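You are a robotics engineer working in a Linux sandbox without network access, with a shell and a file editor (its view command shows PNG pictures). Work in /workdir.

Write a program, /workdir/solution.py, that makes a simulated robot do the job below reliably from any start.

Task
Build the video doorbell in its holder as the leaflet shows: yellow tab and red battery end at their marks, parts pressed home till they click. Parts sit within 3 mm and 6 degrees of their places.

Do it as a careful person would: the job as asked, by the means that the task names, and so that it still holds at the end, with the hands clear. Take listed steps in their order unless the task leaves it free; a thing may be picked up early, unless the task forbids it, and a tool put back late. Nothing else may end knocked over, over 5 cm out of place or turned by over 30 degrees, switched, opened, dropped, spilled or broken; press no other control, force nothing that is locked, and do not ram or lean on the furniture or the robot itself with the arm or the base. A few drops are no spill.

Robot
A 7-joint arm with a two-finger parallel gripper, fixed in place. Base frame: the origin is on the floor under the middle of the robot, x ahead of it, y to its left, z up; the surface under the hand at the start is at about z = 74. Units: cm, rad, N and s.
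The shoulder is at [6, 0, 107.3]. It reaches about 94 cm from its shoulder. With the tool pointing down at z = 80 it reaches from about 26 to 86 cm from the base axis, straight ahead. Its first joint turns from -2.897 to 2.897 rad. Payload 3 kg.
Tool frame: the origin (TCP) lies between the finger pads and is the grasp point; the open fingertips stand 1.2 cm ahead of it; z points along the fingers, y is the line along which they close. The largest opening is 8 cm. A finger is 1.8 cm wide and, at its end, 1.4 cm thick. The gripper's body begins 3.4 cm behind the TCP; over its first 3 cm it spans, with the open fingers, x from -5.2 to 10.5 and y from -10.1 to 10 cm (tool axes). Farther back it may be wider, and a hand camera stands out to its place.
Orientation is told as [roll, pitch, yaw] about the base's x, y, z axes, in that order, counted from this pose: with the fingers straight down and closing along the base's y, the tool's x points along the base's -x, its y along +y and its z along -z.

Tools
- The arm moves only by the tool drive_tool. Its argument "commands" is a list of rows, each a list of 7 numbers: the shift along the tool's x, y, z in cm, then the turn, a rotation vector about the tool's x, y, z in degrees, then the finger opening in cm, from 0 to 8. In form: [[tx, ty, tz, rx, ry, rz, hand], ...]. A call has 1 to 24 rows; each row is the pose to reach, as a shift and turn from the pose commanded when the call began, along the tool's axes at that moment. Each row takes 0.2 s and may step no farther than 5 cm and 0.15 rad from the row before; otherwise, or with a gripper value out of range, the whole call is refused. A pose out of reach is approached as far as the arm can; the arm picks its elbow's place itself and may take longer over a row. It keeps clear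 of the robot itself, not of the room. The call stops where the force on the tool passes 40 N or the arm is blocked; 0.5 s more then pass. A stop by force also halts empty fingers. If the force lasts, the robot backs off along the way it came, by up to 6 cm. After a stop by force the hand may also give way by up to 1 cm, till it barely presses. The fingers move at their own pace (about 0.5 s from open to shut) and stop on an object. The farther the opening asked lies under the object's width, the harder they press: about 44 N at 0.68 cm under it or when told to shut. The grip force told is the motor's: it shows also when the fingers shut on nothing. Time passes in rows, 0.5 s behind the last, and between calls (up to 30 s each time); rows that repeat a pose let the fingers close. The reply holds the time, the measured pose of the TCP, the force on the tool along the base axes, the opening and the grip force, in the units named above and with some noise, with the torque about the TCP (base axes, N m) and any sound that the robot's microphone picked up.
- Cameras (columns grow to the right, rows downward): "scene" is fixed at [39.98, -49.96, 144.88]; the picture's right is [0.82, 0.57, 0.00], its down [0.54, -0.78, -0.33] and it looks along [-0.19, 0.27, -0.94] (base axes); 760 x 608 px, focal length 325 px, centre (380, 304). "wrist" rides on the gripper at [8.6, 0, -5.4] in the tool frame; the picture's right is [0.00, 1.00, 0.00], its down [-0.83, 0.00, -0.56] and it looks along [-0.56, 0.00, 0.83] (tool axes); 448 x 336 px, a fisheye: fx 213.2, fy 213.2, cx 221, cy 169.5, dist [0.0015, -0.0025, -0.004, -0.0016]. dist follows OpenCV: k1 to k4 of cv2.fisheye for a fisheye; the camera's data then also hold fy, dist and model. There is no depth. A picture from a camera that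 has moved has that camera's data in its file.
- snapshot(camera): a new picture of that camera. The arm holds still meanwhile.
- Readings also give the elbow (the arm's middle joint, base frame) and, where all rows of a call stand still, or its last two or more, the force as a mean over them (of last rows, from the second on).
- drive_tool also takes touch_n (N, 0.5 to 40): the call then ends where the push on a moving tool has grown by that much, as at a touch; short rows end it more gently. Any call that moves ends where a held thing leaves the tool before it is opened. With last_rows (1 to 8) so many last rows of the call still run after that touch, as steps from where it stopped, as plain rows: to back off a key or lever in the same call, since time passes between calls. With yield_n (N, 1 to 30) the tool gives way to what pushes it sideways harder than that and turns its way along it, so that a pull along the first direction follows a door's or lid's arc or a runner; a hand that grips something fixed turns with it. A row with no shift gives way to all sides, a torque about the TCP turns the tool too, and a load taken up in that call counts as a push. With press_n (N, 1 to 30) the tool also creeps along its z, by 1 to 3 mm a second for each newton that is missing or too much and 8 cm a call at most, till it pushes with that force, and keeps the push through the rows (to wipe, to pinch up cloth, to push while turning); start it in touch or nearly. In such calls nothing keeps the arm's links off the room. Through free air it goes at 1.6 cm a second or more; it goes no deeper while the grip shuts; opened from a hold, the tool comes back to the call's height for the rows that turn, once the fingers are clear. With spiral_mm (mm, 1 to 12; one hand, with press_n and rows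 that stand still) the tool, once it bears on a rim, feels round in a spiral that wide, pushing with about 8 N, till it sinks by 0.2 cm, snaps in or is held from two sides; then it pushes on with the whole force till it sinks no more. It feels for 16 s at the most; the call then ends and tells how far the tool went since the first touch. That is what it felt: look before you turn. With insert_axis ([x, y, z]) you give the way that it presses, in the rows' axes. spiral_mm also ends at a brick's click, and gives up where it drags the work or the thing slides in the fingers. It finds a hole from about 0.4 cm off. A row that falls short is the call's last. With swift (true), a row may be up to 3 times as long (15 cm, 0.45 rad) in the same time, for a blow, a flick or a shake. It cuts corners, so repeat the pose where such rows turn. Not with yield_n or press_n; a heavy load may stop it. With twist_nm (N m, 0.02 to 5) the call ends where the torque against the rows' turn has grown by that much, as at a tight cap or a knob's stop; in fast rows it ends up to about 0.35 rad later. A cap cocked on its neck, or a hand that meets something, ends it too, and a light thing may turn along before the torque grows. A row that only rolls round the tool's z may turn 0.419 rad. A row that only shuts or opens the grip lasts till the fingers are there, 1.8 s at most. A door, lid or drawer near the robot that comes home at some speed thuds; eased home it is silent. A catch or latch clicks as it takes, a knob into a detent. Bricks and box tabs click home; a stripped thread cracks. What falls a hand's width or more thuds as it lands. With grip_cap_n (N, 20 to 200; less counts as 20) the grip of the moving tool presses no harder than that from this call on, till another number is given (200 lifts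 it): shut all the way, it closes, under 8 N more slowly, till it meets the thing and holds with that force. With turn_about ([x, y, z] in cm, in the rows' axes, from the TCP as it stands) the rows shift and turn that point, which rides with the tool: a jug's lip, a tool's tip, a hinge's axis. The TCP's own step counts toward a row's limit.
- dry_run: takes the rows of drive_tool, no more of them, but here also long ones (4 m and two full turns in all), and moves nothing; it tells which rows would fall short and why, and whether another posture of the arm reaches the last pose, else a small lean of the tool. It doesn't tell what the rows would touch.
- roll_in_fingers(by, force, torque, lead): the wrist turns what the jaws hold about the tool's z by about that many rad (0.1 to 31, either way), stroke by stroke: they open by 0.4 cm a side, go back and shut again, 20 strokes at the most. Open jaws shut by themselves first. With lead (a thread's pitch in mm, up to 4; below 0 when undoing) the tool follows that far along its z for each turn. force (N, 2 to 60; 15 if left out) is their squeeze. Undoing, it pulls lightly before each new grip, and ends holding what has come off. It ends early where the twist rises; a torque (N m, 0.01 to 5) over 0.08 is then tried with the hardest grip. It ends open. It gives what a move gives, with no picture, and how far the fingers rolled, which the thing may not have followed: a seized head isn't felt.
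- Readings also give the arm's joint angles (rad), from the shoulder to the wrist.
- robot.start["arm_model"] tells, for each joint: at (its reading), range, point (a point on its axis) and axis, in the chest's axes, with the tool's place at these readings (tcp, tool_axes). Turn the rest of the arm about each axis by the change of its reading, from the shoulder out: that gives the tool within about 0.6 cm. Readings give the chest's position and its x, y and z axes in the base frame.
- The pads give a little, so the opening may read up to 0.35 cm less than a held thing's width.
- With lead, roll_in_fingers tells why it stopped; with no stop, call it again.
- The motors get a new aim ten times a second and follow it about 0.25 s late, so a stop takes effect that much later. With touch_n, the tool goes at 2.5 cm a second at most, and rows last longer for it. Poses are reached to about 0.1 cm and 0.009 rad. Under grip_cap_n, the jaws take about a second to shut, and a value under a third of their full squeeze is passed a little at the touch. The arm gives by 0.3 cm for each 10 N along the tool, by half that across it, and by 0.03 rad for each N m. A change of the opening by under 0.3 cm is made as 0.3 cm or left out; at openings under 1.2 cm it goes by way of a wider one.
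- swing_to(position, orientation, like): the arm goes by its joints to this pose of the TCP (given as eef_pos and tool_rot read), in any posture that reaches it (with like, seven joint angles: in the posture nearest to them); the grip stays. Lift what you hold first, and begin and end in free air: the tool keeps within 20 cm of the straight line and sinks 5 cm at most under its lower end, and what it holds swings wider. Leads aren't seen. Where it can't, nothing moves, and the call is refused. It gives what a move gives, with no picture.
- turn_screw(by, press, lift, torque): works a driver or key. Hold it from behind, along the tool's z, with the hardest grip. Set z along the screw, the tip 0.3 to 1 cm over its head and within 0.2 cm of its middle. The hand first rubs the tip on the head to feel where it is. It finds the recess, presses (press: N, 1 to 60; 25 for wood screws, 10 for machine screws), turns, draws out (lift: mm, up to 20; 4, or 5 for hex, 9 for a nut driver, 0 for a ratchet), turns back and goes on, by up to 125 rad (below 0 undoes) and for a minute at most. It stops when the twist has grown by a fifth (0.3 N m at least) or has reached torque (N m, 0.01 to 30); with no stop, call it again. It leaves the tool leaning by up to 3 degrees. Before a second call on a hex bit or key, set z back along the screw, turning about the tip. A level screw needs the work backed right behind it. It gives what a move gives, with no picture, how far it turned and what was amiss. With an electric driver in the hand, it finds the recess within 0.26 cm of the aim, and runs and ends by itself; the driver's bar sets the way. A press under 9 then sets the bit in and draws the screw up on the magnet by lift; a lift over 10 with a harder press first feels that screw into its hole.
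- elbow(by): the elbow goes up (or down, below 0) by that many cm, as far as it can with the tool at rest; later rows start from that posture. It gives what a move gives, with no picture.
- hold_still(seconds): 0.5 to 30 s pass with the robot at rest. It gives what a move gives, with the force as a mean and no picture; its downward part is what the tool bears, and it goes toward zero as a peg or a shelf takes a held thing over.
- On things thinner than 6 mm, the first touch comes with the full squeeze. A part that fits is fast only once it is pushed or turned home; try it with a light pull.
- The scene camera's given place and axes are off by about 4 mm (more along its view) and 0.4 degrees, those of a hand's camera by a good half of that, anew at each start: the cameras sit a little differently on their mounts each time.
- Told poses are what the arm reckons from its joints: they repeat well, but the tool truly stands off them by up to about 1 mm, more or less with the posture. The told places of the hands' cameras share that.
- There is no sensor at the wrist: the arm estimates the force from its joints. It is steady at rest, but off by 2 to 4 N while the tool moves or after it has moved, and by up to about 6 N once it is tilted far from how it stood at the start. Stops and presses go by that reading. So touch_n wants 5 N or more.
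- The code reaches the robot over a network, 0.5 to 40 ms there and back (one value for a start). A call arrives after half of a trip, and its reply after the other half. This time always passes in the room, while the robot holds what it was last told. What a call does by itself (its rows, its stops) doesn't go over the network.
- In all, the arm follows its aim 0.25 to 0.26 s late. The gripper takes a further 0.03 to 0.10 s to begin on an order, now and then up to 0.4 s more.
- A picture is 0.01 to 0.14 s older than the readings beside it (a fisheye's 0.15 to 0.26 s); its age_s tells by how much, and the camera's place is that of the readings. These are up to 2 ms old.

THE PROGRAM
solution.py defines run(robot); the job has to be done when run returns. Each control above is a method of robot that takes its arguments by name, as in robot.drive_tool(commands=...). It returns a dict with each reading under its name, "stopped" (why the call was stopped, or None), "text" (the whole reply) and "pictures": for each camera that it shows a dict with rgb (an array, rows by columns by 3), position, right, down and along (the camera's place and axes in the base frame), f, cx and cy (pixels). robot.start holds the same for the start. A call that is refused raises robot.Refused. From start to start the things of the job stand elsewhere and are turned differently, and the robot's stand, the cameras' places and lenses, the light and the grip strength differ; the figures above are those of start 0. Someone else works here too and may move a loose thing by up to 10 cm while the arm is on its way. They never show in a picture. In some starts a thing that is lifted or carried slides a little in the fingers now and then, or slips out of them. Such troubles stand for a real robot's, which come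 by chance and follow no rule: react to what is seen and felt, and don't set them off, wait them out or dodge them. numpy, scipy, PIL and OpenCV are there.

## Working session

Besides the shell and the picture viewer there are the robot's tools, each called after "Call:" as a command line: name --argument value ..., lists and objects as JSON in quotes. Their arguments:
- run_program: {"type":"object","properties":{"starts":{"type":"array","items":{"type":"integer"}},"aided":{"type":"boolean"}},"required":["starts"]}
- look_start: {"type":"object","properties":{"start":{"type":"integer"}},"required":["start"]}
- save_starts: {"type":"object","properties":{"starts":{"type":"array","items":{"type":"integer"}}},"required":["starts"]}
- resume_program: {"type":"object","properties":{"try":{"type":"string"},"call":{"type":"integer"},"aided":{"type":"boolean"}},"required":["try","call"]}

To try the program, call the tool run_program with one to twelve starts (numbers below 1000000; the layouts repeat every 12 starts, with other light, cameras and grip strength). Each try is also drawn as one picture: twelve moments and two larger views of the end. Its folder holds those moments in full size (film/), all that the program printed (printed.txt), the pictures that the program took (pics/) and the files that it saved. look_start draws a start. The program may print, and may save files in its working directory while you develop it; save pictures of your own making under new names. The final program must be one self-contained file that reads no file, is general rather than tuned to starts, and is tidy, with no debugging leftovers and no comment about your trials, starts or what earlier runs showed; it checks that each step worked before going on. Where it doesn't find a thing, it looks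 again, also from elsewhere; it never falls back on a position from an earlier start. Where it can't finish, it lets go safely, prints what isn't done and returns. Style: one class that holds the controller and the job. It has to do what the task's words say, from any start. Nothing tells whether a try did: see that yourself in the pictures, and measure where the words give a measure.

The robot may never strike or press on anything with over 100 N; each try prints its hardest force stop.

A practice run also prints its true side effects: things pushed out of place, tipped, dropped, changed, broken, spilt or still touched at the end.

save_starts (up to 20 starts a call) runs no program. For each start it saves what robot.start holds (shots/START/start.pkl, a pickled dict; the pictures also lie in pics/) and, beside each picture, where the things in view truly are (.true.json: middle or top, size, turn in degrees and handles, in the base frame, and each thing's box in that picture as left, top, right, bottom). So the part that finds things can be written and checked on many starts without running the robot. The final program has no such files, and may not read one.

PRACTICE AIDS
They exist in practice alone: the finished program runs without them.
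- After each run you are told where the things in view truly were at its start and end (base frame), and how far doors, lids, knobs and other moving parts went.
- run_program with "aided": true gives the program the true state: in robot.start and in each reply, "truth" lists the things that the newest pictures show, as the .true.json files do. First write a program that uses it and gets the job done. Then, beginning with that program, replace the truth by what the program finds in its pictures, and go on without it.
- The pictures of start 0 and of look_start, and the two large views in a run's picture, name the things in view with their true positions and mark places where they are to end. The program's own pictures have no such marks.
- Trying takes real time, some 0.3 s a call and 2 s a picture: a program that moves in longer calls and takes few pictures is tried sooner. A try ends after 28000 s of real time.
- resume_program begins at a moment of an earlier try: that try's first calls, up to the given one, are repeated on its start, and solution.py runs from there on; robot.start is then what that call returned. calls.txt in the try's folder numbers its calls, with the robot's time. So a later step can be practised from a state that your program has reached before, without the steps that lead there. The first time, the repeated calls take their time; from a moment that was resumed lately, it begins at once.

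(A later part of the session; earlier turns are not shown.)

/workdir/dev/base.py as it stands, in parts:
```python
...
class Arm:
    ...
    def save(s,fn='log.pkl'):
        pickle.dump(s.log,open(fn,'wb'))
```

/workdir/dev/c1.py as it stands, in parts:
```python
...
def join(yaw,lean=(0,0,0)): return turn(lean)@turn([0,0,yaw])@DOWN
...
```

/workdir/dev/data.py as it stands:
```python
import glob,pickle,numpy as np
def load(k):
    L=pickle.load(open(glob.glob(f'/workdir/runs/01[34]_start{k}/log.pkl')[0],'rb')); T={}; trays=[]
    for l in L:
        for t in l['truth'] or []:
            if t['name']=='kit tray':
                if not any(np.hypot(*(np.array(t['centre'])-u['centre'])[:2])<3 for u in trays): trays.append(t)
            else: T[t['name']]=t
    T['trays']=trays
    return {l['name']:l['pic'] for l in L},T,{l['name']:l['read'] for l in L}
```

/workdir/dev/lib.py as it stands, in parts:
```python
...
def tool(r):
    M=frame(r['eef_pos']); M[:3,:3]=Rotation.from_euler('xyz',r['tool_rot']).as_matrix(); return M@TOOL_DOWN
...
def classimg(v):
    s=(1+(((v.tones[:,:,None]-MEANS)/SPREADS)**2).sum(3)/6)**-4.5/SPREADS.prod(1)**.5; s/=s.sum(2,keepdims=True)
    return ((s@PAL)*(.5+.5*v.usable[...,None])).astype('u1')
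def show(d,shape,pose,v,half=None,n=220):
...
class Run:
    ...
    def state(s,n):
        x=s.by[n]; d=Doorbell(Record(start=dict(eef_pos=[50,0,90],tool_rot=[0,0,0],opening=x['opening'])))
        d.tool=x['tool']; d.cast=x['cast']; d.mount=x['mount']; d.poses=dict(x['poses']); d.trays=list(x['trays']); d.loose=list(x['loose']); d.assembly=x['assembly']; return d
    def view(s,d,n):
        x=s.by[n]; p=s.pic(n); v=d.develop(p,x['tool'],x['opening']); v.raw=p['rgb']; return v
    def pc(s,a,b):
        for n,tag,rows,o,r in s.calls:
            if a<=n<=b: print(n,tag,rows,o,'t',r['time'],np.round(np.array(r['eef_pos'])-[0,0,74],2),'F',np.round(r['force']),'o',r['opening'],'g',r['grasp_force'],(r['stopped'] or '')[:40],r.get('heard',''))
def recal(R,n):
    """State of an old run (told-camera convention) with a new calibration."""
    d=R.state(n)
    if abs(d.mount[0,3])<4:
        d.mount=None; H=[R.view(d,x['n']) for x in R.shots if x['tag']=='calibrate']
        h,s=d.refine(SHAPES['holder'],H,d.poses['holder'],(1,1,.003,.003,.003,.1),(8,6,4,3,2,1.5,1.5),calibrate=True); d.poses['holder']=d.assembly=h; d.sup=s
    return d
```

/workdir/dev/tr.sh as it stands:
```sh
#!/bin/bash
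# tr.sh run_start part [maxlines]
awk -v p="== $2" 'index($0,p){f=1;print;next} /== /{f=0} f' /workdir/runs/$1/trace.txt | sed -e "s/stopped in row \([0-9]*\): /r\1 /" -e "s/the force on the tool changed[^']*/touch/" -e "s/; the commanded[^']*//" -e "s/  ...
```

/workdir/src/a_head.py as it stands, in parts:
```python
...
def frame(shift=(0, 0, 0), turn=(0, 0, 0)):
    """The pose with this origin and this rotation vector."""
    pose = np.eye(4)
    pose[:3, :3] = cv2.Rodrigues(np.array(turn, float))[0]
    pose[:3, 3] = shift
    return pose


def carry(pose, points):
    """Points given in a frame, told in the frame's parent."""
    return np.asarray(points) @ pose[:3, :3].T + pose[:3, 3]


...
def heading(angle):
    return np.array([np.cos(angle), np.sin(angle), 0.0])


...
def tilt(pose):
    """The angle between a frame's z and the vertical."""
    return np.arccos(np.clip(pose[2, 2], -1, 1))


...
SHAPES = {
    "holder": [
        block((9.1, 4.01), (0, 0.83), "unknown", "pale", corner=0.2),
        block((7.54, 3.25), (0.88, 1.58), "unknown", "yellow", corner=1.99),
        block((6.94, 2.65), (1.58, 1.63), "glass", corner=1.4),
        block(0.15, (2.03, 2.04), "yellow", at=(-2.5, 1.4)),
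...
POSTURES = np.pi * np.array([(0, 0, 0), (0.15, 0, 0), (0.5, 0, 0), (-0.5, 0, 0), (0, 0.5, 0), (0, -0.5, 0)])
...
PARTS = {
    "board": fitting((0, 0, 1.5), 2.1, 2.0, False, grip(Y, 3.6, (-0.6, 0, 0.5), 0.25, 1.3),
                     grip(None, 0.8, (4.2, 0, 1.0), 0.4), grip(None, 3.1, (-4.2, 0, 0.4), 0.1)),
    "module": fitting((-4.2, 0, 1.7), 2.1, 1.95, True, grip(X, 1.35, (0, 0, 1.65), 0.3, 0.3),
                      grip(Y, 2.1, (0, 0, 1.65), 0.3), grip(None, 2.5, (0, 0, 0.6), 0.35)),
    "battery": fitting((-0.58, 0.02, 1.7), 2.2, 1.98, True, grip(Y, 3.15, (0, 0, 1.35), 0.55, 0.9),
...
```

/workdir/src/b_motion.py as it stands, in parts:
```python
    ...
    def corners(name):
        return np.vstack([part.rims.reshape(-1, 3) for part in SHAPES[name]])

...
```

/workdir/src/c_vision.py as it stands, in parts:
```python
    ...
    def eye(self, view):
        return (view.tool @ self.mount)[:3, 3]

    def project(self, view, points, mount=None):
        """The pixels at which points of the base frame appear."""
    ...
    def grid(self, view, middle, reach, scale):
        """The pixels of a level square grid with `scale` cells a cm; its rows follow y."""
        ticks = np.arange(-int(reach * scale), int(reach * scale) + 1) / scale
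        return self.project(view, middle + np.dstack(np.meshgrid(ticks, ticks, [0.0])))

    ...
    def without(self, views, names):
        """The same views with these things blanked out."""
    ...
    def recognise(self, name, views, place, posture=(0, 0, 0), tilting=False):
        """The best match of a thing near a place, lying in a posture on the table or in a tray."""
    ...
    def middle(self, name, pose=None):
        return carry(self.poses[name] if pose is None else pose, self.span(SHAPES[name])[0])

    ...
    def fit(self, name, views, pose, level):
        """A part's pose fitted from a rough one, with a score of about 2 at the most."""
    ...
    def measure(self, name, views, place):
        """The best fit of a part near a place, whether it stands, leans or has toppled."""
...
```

```bash
cd /workdir/dev; python sm.py 018; ./tr.sh 018_start26 board 26; ./tr.sh 018_start34 speaker 50
```

```text
018_start24 621.8s boa:D mod:?Dp bat:Dp spe:nn!moved D but:Dspspsp!home Ds lig:D!close ?D!snag D sea:D cov:Dp bez:Dppp!home Dp
018_start26 516.8s boa:nn!close n!close nn?!sight ?!sight ?!sight 
018_start28 467.4s boa:nDR2 mod:Dp bat:D(z-0.20)sp spe:Ds but:Dp lig:nD sea:D cov:Dp bez:Dp
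018_start34 427.1s boa:D mod:Dp bat:nDp spe:nDsss!home D(z0.48)sR2!sit #!X ?#!X ?#!X ?#!X ?#!X ?
 37 42.0 == board
 41 57.0 inspect [60.6 27.5] score 1.73 level True z 0.03 tilt 0 [err -0.1 -0.1 -0.0 y0 true tilt 0]
 47 76.9 pick direct False cost 3.7 lean 1 pitch 1 strain 0.0 room 0.36 kind 1 [err -0.1 -0.1 -0.0 y0 true tilt 0] o 0.77
 47 76.9 put_down
 50 83.8 call put_down {'touch_n': 5} ['r6 touch'] F [1. 1. 3.] z 2.91 o 0.77 
 57 90.8 inspect [53.7 -5.7] score 1.46 level False z 1.27 tilt 43 [err -0.0 -0.0 -0.0 y0 true tilt 42]
 62 112.9 pick direct False cost 5.2 lean 42 pitch 0 strain 0.0 room 0.35 kind 2 [err -0.0 -0.0 -0.0 y0 true tilt 42] o 3.65
 62 112.9 !! pick the fingers did not close on the board as planned
 69 122.5 inspect [54.1 -4.3] score 1.33 level False z 0.96 tilt 40 [err -0.1 -0.0 -0.3 y1 true tilt 41]
 74 144.2 pick direct False cost 5.4 lean 39 pitch 2 strain 0.0 room 0.30 kind 2 [err -0.1 -0.0 -0.3 y1 true tilt 41] o 3.58
 74 144.2 !! pick the fingers did not close on the board as planned
 81 153.6 inspect [53.9 -4.2] score 1.69 level True z 0.05 tilt 0 [err -0.0 0.0 0.0 y0 true tilt 0]
 87 176.6 pick direct False cost 3.6 lean 1 pitch 1 strain 0.0 room 0.40 kind 1 [err -0.0 0.0 0.0 y0 true tilt 0] o 0.8
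 87 176.6 put_down
 91 182.3 call put_down {'touch_n': 5} ['r5 touch'] F [1. 3. 0.] z 3.42 o 0.80 
 98 189.3 inspect [53.4 -7.2] score 1.67 level True z -0.02 tilt 0 [err -0.1 0.0 -0.1 y-0 true tilt 0]
104 213.7 pick direct False cost 3.7 lean 1 pitch 1 strain 0.0 room 0.38 kind 1 [err -0.1 0.0 -0.1 y-0 true tilt 0] o 0.8
104 213.7 put_down
107 218.7 call put_down {'touch_n': 5} ['r5 touch'] F [1. 1. 1.] z 3.08 o 0.77 
114 225.5 inspect [53.2 -7.5] None
138 264.3 inspect [53.8 -6.3] None
142 269.6 inspect [55.4 -7.7] None
166 303.8 inspect [53.7 -6.3] None
170 310.0 inspect [54. -6.3] None
170 310.0 pick o 8.0
170 310.0 !! pick the board is not in sight
125 199.8 == speaker
129 204.9 inspect [39.3 51.1] score 1.49 level True z -0.06 tilt 0 [err 0.1 0.1 -0.0 y-0 true tilt 0]
135 226.8 pick direct False cost 5.1 lean 1 pitch 1 strain 0.0 room 0.33 kind 0 [err 0.1 0.1 -0.0 y-0 true tilt 0] o 2.35
135 226.8 put_down
139 233.9 call put_down {'touch_n': 5} ['r9 touch'] F [ 1. -1. 2.] z 1.88 o 2.35 
146 243.0 inspect [41.9 38.5] score 1.70 level True z -0.03 tilt 0 [err 0.0 -0.1 -0.0 y179 true tilt 0]
152 255.9 pick direct True cost 0.1 lean 0 pitch 0 strain 0.0 room 0.54 kind 0 [err 0.0 -0.1 -0.0 y179 true tilt 0] o 2.19
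154 260.4 hold 0.00 -0.00 -0.01
157 264.8 call insert {'touch_n': 6} ['r3 touch'] F [ 1. -1. 0.] z 4.64 o 2.19 
157 264.8 at h 2.63 xy -0.01 0.01 F 0
158 273.7 call insert {'press_n': 10, 'spiral_mm': 4} [] F [3. 0. 8.] z 4.16 o 2.19 
158 273.7 at h 2.15 xy 0.48 -0.82 F 8
159 274.8 at h 2.15 xy 0.39 -0.80 F 5
163 280.0 call insert {'touch_n': 6} ['r3 touch'] F [1. 1. 2.] z 4.61 o 2.19 
163 280.0 at h 2.60 xy -0.01 0.14 F 2
164 289.1 call insert {'press_n': 10, 'spiral_mm': 4} ['r3 it sank and bears again, or is held from two sides'] F [-0. -1. 1.] z 4.17 o 2.19 
164 289.1 at h 2.16 xy 0.30 -0.44 F 1
165 290.3 at h 2.16 xy 0.29 -0.43 F 1
169 295.1 call insert {'touch_n': 6} ['r3 touch'] F [ 1. -0. 0.] z 4.63 o 2.19 
169 295.1 at h 2.62 xy 0.04 -0.01 F 0
170 305.6 call insert {'press_n': 10, 'spiral_mm': 4} ['r3 it sank and bears again, or is held from two sides'] F [ 2. -0. 0.] z 4.15 o 2.19 
170 305.6 at h 2.15 xy 0.07 0.12 F 0
171 306.8 at h 2.14 xy 0.06 0.13 F 0
172 308.1 !! insert the speaker did not go home
172 308.1 put_down
176 314.8 call put_down {'touch_n': 5} ['r8 touch'] F [ 2. -1. 1.] z 1.96 o 2.19 
183 323.9 inspect [41.9 38.5] score 1.63 level True z -0.09 tilt 0 [err 0.0 -0.1 -0.1 y179 true tilt 0]
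189 337.2 pick direct True cost 0.1 lean 0 pitch 0 strain 0.0 room 0.54 kind 0 [err 0.0 -0.1 -0.1 y179 true tilt 0] o 2.19
191 338.8 hold 0.01 -0.00 0.48
194 343.2 call insert {'touch_n': 6} ['r6 touch'] F [1. 0. 2.] z 4.63 o 2.19 
194 343.2 at h 2.14 xy 0.01 0.04 F 2
195 347.6 call insert {'press_n': 10, 'spiral_mm': 4} ['r3 it sank and bears again, or is held from two sides'] F [ 0. -1. 1.] z 4.08 o 2.19 
195 347.6 at h 1.59 xy 0.26 0.08 F 1
196 348.8 at h 1.59 xy 0.26 0.10 F 1
196 348.8 insert True
207 360.5 review [true 1.8 -0.4 z1.7 y0 t35] ['agree 0.05 0.08 0.03 0.03 |-0.1 0.5 -0.1', 'agree -0.12 0.01 0.09 -0.11 |-0.1 -0.1 -0.5']
207 360.5 !! review the speaker does not sit in its place
213 365.7 inspect [49.3 43.4] None
237 401.7 inspect [-4.7 40.4] None
238 414.1 call inspect {} ["row 6 (row 6: the arm would meet the robot's body; short by 2.4 cm and 0.07 rad)"] F [ 2. -1. 1.] z 10.52 o 7.99 
238 414.1 !! inspect the arm was stopped on its way
238 414.1 pick o 7.99
240 415.9 call {} ["row 1 (row 1: the arm would meet the robot's body; short by 1.3 cm and 0.0 rad)"] F [ 1. -1. 0.] z 10.53 o 7.99 
241 416.7 call survey {} ["row 1 (row 1: the arm would meet the robot's body; short by 4.5 cm and 0.105 rad)"] F [ 1. -1. 0.] z 10.53 o 7.99 
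241 416.7 !! survey the arm was stopped on its way
241 416.7 pick o 7.99
243 418.5 call {} ["row 1 (row 1: the arm would meet the robot's body; short by 1.3 cm and 0.0 rad)"] F [ 1. -1. 0.] z 10.53 o 7.99 
244 419.3 call survey {} ["row 1 (row 1: the arm would meet the robot's body; short by 4.5 cm and 0.105 rad)"] F [ 1. -0. 0.] z 10.53 o 7.99 
244 419.3 !! survey the arm was stopped on its way
244 419.3 pick o 7.99
```

```bash
cd /workdir/dev; ./tr.sh 018_start24 button 22; ./tr.sh 018_start24 "light ring" 18;  ./tr.sh 018_start24 bezel 32 | grep -v "touch_n"; ./tr.sh 018_start28 board | grep review
```

```text
158 243.6 == button
162 248.9 inspect [ 32.8 -58.2] score 1.28 level True z 0.01 tilt 0 [err -0.1 -0.5 -0.3 y0 true tilt 28]
168 260.8 pick direct True cost 0.1 lean 0 pitch 0 strain 0.0 room 0.58 kind 0 [err -0.1 -0.5 -0.3 y0 true tilt 28] o 2.09
170 265.5 hold -0.01 0.00 -0.14
173 269.7 call insert {'touch_n': 6} ['r5 touch'] F [ 0. -2. 3.] z 4.68 o 2.09 
173 269.7 at h 2.80 xy -0.02 0.04 F 3
174 282.8 call insert {'press_n': 10, 'spiral_mm': 4} ['r3 it sank and bears again, or is held from two sides'] F [-0. -2. 3.] z 3.84 o 2.09 
174 282.8 at h 1.96 xy -0.55 0.19 F 3
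175 285.7 call insert {'press_n': 28, 'insert_axis': [-0.042339352049564294, 0.15300468499761577, 0.9873180569790078]} [] F [-4. 3. 30.] z 3.72 o 2.09 
175 285.7 at h 1.84 xy -0.53 0.30 F 30
176 286.8 at h 1.90 xy -0.52 0.20 F 6
180 292.7 call insert {'touch_n': 6} ['r5 touch'] F [ 3. -1. 2.] z 4.77 o 2.09 
180 292.7 at h 2.89 xy 0.00 0.07 F 2
181 304.1 call insert {'press_n': 10, 'spiral_mm': 4} ['r3 it sank and bears again, or is held from two sides'] F [ 1. -2. 4.] z 3.95 o 2.09 
181 304.1 at h 2.07 xy -0.58 0.07 F 4
182 307.0 call insert {'press_n': 28, 'insert_axis': [-0.04181084823894389, 0.15584724954485304, 0.9868958849741165]} [] F [-0. 3. 29.] z 3.84 o 2.09 
182 307.0 at h 1.96 xy -0.54 0.18 F 29
183 308.1 at h 2.02 xy -0.56 0.15 F 7
187 313.7 call insert {'touch_n': 6} ['r5 touch'] F [-2. -0. 3.] z 4.73 o 2.09 
187 313.7 at h 2.85 xy 0.01 0.09 F 3
188 323.0 call insert {'press_n': 10, 'spiral_mm': 4} ['r3 it sank and bears again, or is held from two sides'] F [ 0. -0. 3.] z 3.93 o 2.09 
188 323.0 at h 2.05 xy -0.51 0.21 F 3
221 381.1 == light ring
225 387.1 inspect [ 9.2 -70.4] score 1.34 level True z 0.75 tilt 0 [err -0.1 -0.1 -0.0 y0 true tilt 0]
230 397.8 pick direct True cost 0.0 lean 0 pitch 0 strain 0.0 room 0.37 kind 0 [err -0.1 -0.1 -0.0 y0 true tilt 0] o 0.0
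230 397.8 !! pick the fingers did not close on the light ring as planned
241 410.7 inspect [ 9.5 -70.5] score 1.32 level True z 0.77 tilt 0 [err -0.1 0.1 -0.0 y0 true tilt 0]
245 419.4 call pick {'touch_n': 7} ['r4 touch'] F [ 0. -1. 2.] z 4.47 o 3.96 
245 419.4 pick direct True cost 0.1 lean 0 pitch 0 strain 0.0 room 0.44 kind 0 [err -0.1 0.1 -0.0 y0 true tilt 0] o 3.96
245 419.4 !! pick a finger met something beside the light ring
251 425.6 inspect [ 9.5 -67.4] score 1.36 level True z 0.78 tilt 0 [err -0.1 -0.0 -0.0 y0 true tilt 0]
257 437.9 pick direct True cost 0.1 lean 0 pitch 0 strain 0.0 room 0.30 kind 0 [err -0.1 -0.0 -0.0 y0 true tilt 0] o 2.81
259 443.0 hold 0.02 -0.00 -0.11
262 449.7 call insert {'touch_n': 6} ['r18 touch'] F [ 0. -2. 2.] z 4.02 o 2.81 
262 449.7 at h 1.72 xy 0.03 -0.01 F 2
263 450.8 at h 1.72 xy 0.03 -0.00 F 2
263 450.8 insert True
270 457.4 review [true 4.2 -0.0 z1.7 y-147 t0] ['agree 0.53 0.12 0.00 0.16 |1.8 -2.6 -0.3']
316 526.3 == bezel
320 531.5 inspect [ 68.3 -39.8] score 1.67 level True z -0.14 tilt 0 [err 0.1 -0.1 -0.1 y0 true tilt 0]
326 543.3 pick direct True cost 0.0 lean 0 pitch 0 strain 0.0 room 0.45 kind 0 [err 0.1 -0.1 -0.1 y0 true tilt 0] o 3.26
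328 547.0 hold 0.00 -0.04 -0.13
331 551.7 at h 3.95 xy -0.06 0.08 F 5
332 554.6 call insert {'press_n': 28, 'insert_axis': [-0.015361391277960296, 0.15506120430478906, 0.9877854273968381]} [] F [-1. 0. 28.] z 5.40 o 3.26 
332 554.6 at h 3.85 xy -0.05 0.07 F 28
333 555.7 at h 3.89 xy -0.05 0.06 F 10
337 561.7 at h 3.93 xy -0.02 0.05 F 4
338 564.6 call insert {'press_n': 28, 'insert_axis': [-0.017493333667201974, 0.1589936148082498, 0.9871246191476603]} [] F [-1. 1. 27.] z 5.40 o 3.26 
338 564.6 at h 3.85 xy -0.01 0.03 F 27
339 565.7 at h 3.89 xy -0.04 0.04 F 10
343 571.3 at h 3.96 xy -0.01 0.03 F 4
344 574.2 call insert {'press_n': 28, 'insert_axis': [-0.017493333667201988, 0.15899361480824983, 0.9871246191476604]} [] F [-1. 1. 28.] z 5.39 o 3.26 
344 574.2 at h 3.84 xy -0.04 0.02 F 28
345 575.3 at h 3.90 xy -0.02 -0.00 F 8
346 576.6 !! insert the bezel did not go home
346 576.6 put_down
357 591.8 inspect [ 33. -40.4] score 1.55 level True z -0.07 tilt 0 [err 0.0 -0.1 -0.0 y0 true tilt 0]
363 603.0 pick direct True cost 0.0 lean 0 pitch 0 strain 0.0 room 0.53 kind 0 [err 0.0 -0.1 -0.0 y0 true tilt 0] o 3.24
365 606.1 hold -0.01 -0.01 -0.11
368 610.6 at h 3.95 xy 0.02 0.07 F 3
369 613.5 call insert {'press_n': 28, 'insert_axis': [-0.015675428695342723, 0.15206216532819866, 0.9882466184161303]} ['snap'] F [-2. 0. 27.] z 5.39 o 3.24 
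369 613.5 at h 3.81 xy -0.02 0.03 F 27
370 614.6 at h 3.82 xy -0.02 0.02 F 8
370 614.6 insert True
376 620.3 review [true -4.2 -0.1 z3.9 y168 t0] ['agree 0.88 0.01 0.06 -0.06 |-0.4 -0.8 0.3']
 82 130.2 review [true 0.0 0.0 z1.5 y0 t0] ['agree 0.35 -0.01 0.00 0.08 |-0.5 0.3 -0.2', 'agree 0.80 0.07 0.07 0.02 |0.5 0.7 0.4']
```

```bash
cd /workdir/dev; grep -n "40\b" ../runs/018_start24/trace.txt | grep -i "stop" | cut -c1-250; cat > u14.py <<'E'
from lib import *
R=Run('018_start24')
for c in R.calls:
    if c[4]['stopped'] and 'changed' not in c[4]['stopped'] and 'sank' not in c[4]['stopped']: print(c[4]['stopped']); R.pc(c[0]-3,c[0]+2)
last=None
for x in R.shots:
    for t in x['truth']:
        if t['name']=='light ring' and t['centre']!=last and x['n']<258: last=t['centre']; print(x['n'],x['tag'],last)
S=[x for x in R.shots if x['name']=='button'][:4]; d=R.state(S[2]['n']); V=[R.view(d,x['n']) for x in S]
t=[t for t in S[2]['truth'] if t['name']=='bell button'][0]; print(t)
ims=[show(d,SHAPES['button'],d.poses['button'],v,n=250) for v in V[:3]]+[show(d,SHAPES['button'],S[3]['tool']@S[3]['held'],V[3],n=250)]
save('/workdir/v/a.png',grid(ims,4))
E
python u14.py
```

```text
13: 71 103.1    call pick {'grip_cap_n': 45} ['stopped in row 1: the force on the tool passed its limit at 40 N (the readings are from af'] F [0. 0. 5.] z 2.63 o 1.30 
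stopped in row 1: the force on the tool passed its limit at 40 N (the readings are from after the stop); the commanded pose is now the measured one
69 pick 4 {} t 100.5 [ 26.6  -37.9    4.69] F [ 1. -2.  1.] o 2.4 g 0.1  
70 pick 7 {'touch_n': 7} t 102.4 [ 26.64 -37.98   2.56] F [ 0. -1.  1.] o 2.4 g 0.0  
71 pick 7 {'grip_cap_n': 45} t 103.1 [ 26.63 -37.96   2.63] F [0. 0. 5.] o 1.3 g 45.3 stopped in row 1: the force on the tool  
72 pick 5 {} t 104.6 [ 26.66 -37.96   8.02] F [-1. -0.  0.] o 1.3 g 45.1  
73 insert 10 {} t 107.1 [ 41.04 -45.12   8.09] F [-1. -0.  2.] o 1.3 g 44.9  
1 take_stock [9.6, -70.4, 76.0]
235 inspect [9.5, -67.4, 76.0]
{'name': 'bell button', 'centre': [33.2, -57.6, 75.3], 'size': [2.2, 2.2, 1.9], 'yaw': -71.0, 'tilt': 28, 'foot_top_z': [73.8, 76.8]}
```

View /workdir/v/a.png

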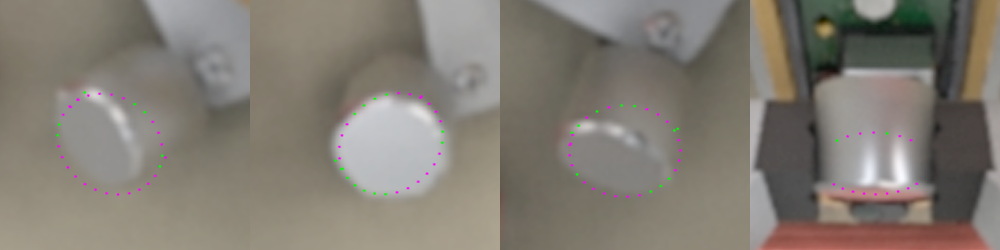

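```bash
cd /workdir/dev; cat > u14.py <<'E'
from lib import *
R=Run('018_start24'); R.pc(241,247)
x=R.by[242] if 242 in R.by else None
for x in R.shots:
    if 235<=x['n']<=252: print(x['n'],x['tag'],x['poses'].get('light ring',np.eye(4))[:3,3].round(2),[t['centre'] for t in x['truth'] if t['name']=='light ring'])
S=[x for x in R.shots if x['name']=='button'][:4]; d=R.state(S[2]['n']); V=d.without([R.view(d,x['n']) for x in S[:3]],['holder'])
c=np.array([33.2,-57.6,75.3]); name='button'
def pr(tag,f): print(tag,round(f.score,2),f.level,(d.middle(name,f.pose)-c).round(2),round(np.degrees(tilt(f.pose))),f.pose[:3,2].round(2))
pr('level',d.fit(name,V[:2],d.recognise(name,V[:2],c).pose,True)); F=[]
for p in POSTURES[:3]:
    m=d.recognise(name,V[:2],c,p,True); print('   m',round(m.agreement,2),m.pose[:3,2].round(2)); f=d.fit(name,V[:2],m.pose,False); pr(str(p.round(1)),f); F.append(f)
for a in np.arange(8)*np.pi/4:
    f=d.fit(name,V[:2],frame(c,.49*heading(a))@frame((0,0,-.95)),False); pr(f'{a:.1f}',f); F.append(f)
f=max(F,key=lambda f:f.score); ims=[show(d,SHAPES[name],f.pose,v,n=220) for v in V]
for v in V[:2]: v.raw=classimg(v); ims.append(show(d,SHAPES[name],f.pose,v,n=220))
save('/workdir/v/a.png',grid(ims,5))
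E
python u14.py
```

```text
242 pick 11 {} t 416.7 [  9.41 -67.39   9.63] F [1. 0. 2.] o 3.96 g 0.1  
244 pick 4 {} t 418.1 [  9.51 -67.43   5.39] F [ 0. -2.  2.] o 3.96 g 0.0  
245 pick 7 {'touch_n': 7} t 419.4 [  9.47 -67.42   4.47] F [ 0. -1.  2.] o 3.96 g 0.1 stopped in row 4: the force on the tool  
246  3 {} t 420.5 [  9.48 -67.41   4.5 ] F [-0. -2.  2.] o 4.78 g 0.1  
247  4 {} t 421.8 [  9.44 -67.4    6.94] F [ 1. -0.  2.] o 4.78 g 0.0  
235 inspect [  9.54 -70.48  74.83] [[9.5, -67.4, 76.0]]
237 inspect [  9.54 -70.48  74.83] [[9.5, -67.4, 76.0]]
239 inspect [  9.53 -67.4   74.93] [[9.5, -67.4, 76.0]]
241 inspect [  9.53 -67.4   74.93] [[9.5, -67.4, 76.0]]
243 pick [  9.42 -67.32  74.77] [[9.5, -67.4, 76.0]]
249 inspect [  9.47 -67.43  74.79] [[9.5, -67.4, 76.0]]
251 inspect [  9.47 -67.43  74.79] [[9.5, -67.4, 76.0]]
level 1.27 True [-0.1  -0.45 -0.33] 0 [-0. -0.  1.]
   m 0.73 [-0.33 -0.14  0.93]
[0. 0. 0.] 1.28 False [ 0.13 -0.31 -0.04] 24 [-0.38 -0.13  0.91]
   m 0.74 [-0.33 -0.19  0.92]
[0.5 0.  0. ] 1.34 False [ 0.12 -0.28 -0.04] 24 [-0.37 -0.17  0.91]
   m 0.66 [-0.22  0.67  0.71]
[1.6 0.  0. ] 1.12 False [ 0.16 -1.02  0.19] 48 [-0.42  0.62  0.66]
0.0 1.45 False [ 0.08 -0.22 -0.07] 24 [-0.29 -0.28  0.92]
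0.8 1.31 False [-0.09 -0.18 -0.29] 18 [-0.06 -0.31  0.95]
1.6 0.9 False [-0.19 -0.26  0.15] 20 [0.34 0.07 0.94]
2.4 0.93 False [-0.22 -0.38  0.11] 27 [0.3  0.33 0.89]
3.1 0.99 False [-0.14 -0.13  0.09] 22 [0.07 0.36 0.93]
3.9 0.96 False [-0.01 -0.29 -0.25] 25 [-0.34  0.26  0.91]
4.7 1.32 False [ 0.13 -0.32 -0.03] 24 [-0.4  -0.09  0.91]
5.5 1.44 False [ 0.1  -0.24 -0.05] 24 [-0.32 -0.25  0.91]
```

View /workdir/v/a.png

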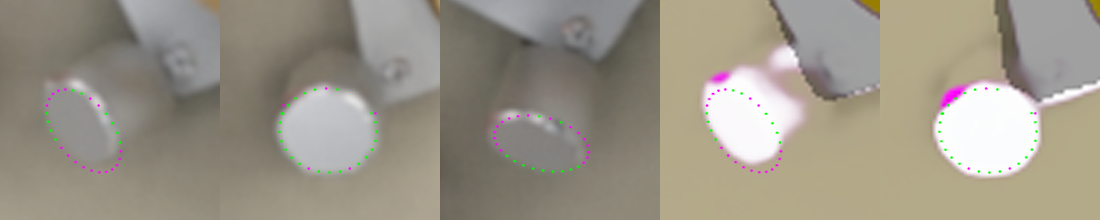

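```bash
cd /workdir/dev; cat > u15.py <<'E'
from lib import *
def strokes(view):
    g=cv2.Sobel(view.rgb,cv2.CV_32F,1,0)+1j*cv2.Sobel(view.rgb,cv2.CV_32F,0,1)
    f=(g**2/(np.abs(g)+20)**1.5).sum(2)
    return np.float32(np.dstack([f.real,f.imag]))
def slide(d,name,pose,a,b):
    hull=cv2.convexHull(np.int32(d.project(a,carry(a.tool@pose,d.corners(name)))))
    mask=cv2.dilate(cv2.fillConvexPoly(np.zeros_like(a.usable),hull,1),np.ones((5,5)))*cv2.erode(a.usable,np.ones((5,5)))
    s=cv2.matchTemplate(strokes(b),(strokes(a)*mask[...,None])[14:-14,14:-14],cv2.TM_CCORR)
    _,top,_,(i,j)=cv2.minMaxLoc(s); return i-14,j-14,s[13:16,13:16].max()/top,top/((strokes(a)*mask[...,None])**2).sum()
O={n:[] for n in PARTS}
for k in (24,25,27,29,30,31,32,33,34,35):
    R=Run(f'016_start{k}'); S=[x for x in R.shots if x['tag']=='check_hold']; d=recal(R,S[0]['n'])
    for a,b in zip(S,S[1:]):
        if b['n']-a['n']>4: continue
        O[a['name']].append('%d:%d,%d/%.1f/%.1f'%(k,*slide(d,a['name'],a['held'],R.view(d,a['n']),R.view(d,b['n']))))
for n in O: print(n,' '.join(O[n]))
R=Run('018_start24'); S=[x for x in R.shots if x['name']=='button'][:4]; d=R.state(S[2]['n']); V=d.without([R.view(d,x['n']) for x in S[:3]],['holder'])
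t=time.time(); f=d.measure('button',V,d.middle('button')); print(f.score,f.level,d.middle('button',f.pose).round(2),f.pose[:3,2].round(2),time.time()-t, d.fit('button',V,d.poses['button'],True).score)
E
python u15.py
```

```text
board 24:0,0/1.0/1.0 25:0,0/1.0/1.0 27:0,0/1.0/0.9 29:0,0/1.0/0.8 30:0,0/1.0/0.8 31:0,0/1.0/0.9 32:0,-1/1.0/0.8 33:0,0/1.0/0.9 34:0,0/1.0/0.8 35:0,0/1.0/0.9
module 24:0,-5/0.5/0.2 24:0,0/1.0/0.6 25:1,-3/0.6/0.4 25:0,0/1.0/0.6 27:0,0/1.0/0.4 29:0,0/1.0/0.4 30:0,0/1.0/0.6 31:0,0/1.0/0.7 32:0,-4/0.6/0.4 32:0,0/1.0/0.6 33:0,0/1.0/0.5 34:0,0/1.0/0.5 35:0,0/1.0/0.6
battery 24:0,0/1.0/0.8 25:0,0/1.0/1.0 27:0,0/1.0/0.8 29:0,0/1.0/0.7 30:0,0/1.0/0.8 31:0,0/1.0/0.6 32:0,0/1.0/0.8 33:0,-8/0.3/0.8 34:0,0/1.0/0.7 35:0,0/1.0/0.7
speaker 24:-1,0/1.0/0.7 25:0,9/1.0/0.6 27:0,0/1.0/0.7 29:1,0/1.0/1.0 30:0,0/1.0/0.8 31:-1,0/1.0/0.8 32:0,0/1.0/0.8 33:0,0/1.0/0.8 35:0,0/1.0/0.8
button 24:1,0/1.0/0.6 25:1,0/1.0/0.7 27:0,0/1.0/0.6 29:4,0/0.9/0.7 30:0,0/1.0/0.9 31:3,0/1.0/0.6 32:6,-1/0.8/0.7 33:1,0/1.0/0.3 35:0,0/1.0/1.0
light ring 24:1,0/1.0/0.7 25:0,0/1.0/0.8 27:0,0/1.0/0.8 29:0,0/1.0/0.7 30:0,0/1.0/0.9 31:0,0/1.0/0.8 32:0,0/1.0/1.0 33:0,0/1.0/0.9 35:0,0/1.0/0.7
seal 24:0,0/1.0/0.4 25:0,0/1.0/0.5 27:0,0/1.0/0.5 29:0,0/1.0/0.6 30:0,0/1.0/0.7 31:0,0/1.0/0.6 32:0,0/1.0/0.6 33:0,0/1.0/0.5 35:0,0/1.0/0.6
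cover 24:0,0/1.0/1.0 25:0,0/1.0/1.2 27:0,0/1.0/1.2 29:0,0/1.0/0.9 30:0,0/1.0/0.9 31:0,0/1.0/1.1 32:0,0/1.0/1.2 33:0,0/1.0/1.1 35:0,0/1.0/1.0
bezel 25:0,0/1.0/0.6 27:0,0/1.0/0.6 29:0,0/1.0/0.4 30:0,0/1.0/0.4 31:0,0/1.0/0.5 31:0,0/1.0/0.5 32:0,0/1.0/0.4 33:0,0/1.0/0.4 35:0,0/1.0/0.7
1.4736280653668548 False [ 33.29 -57.84  75.26] [-0.35 -0.19  0.92] 3.3874123096466064 1.3376805511014214
```

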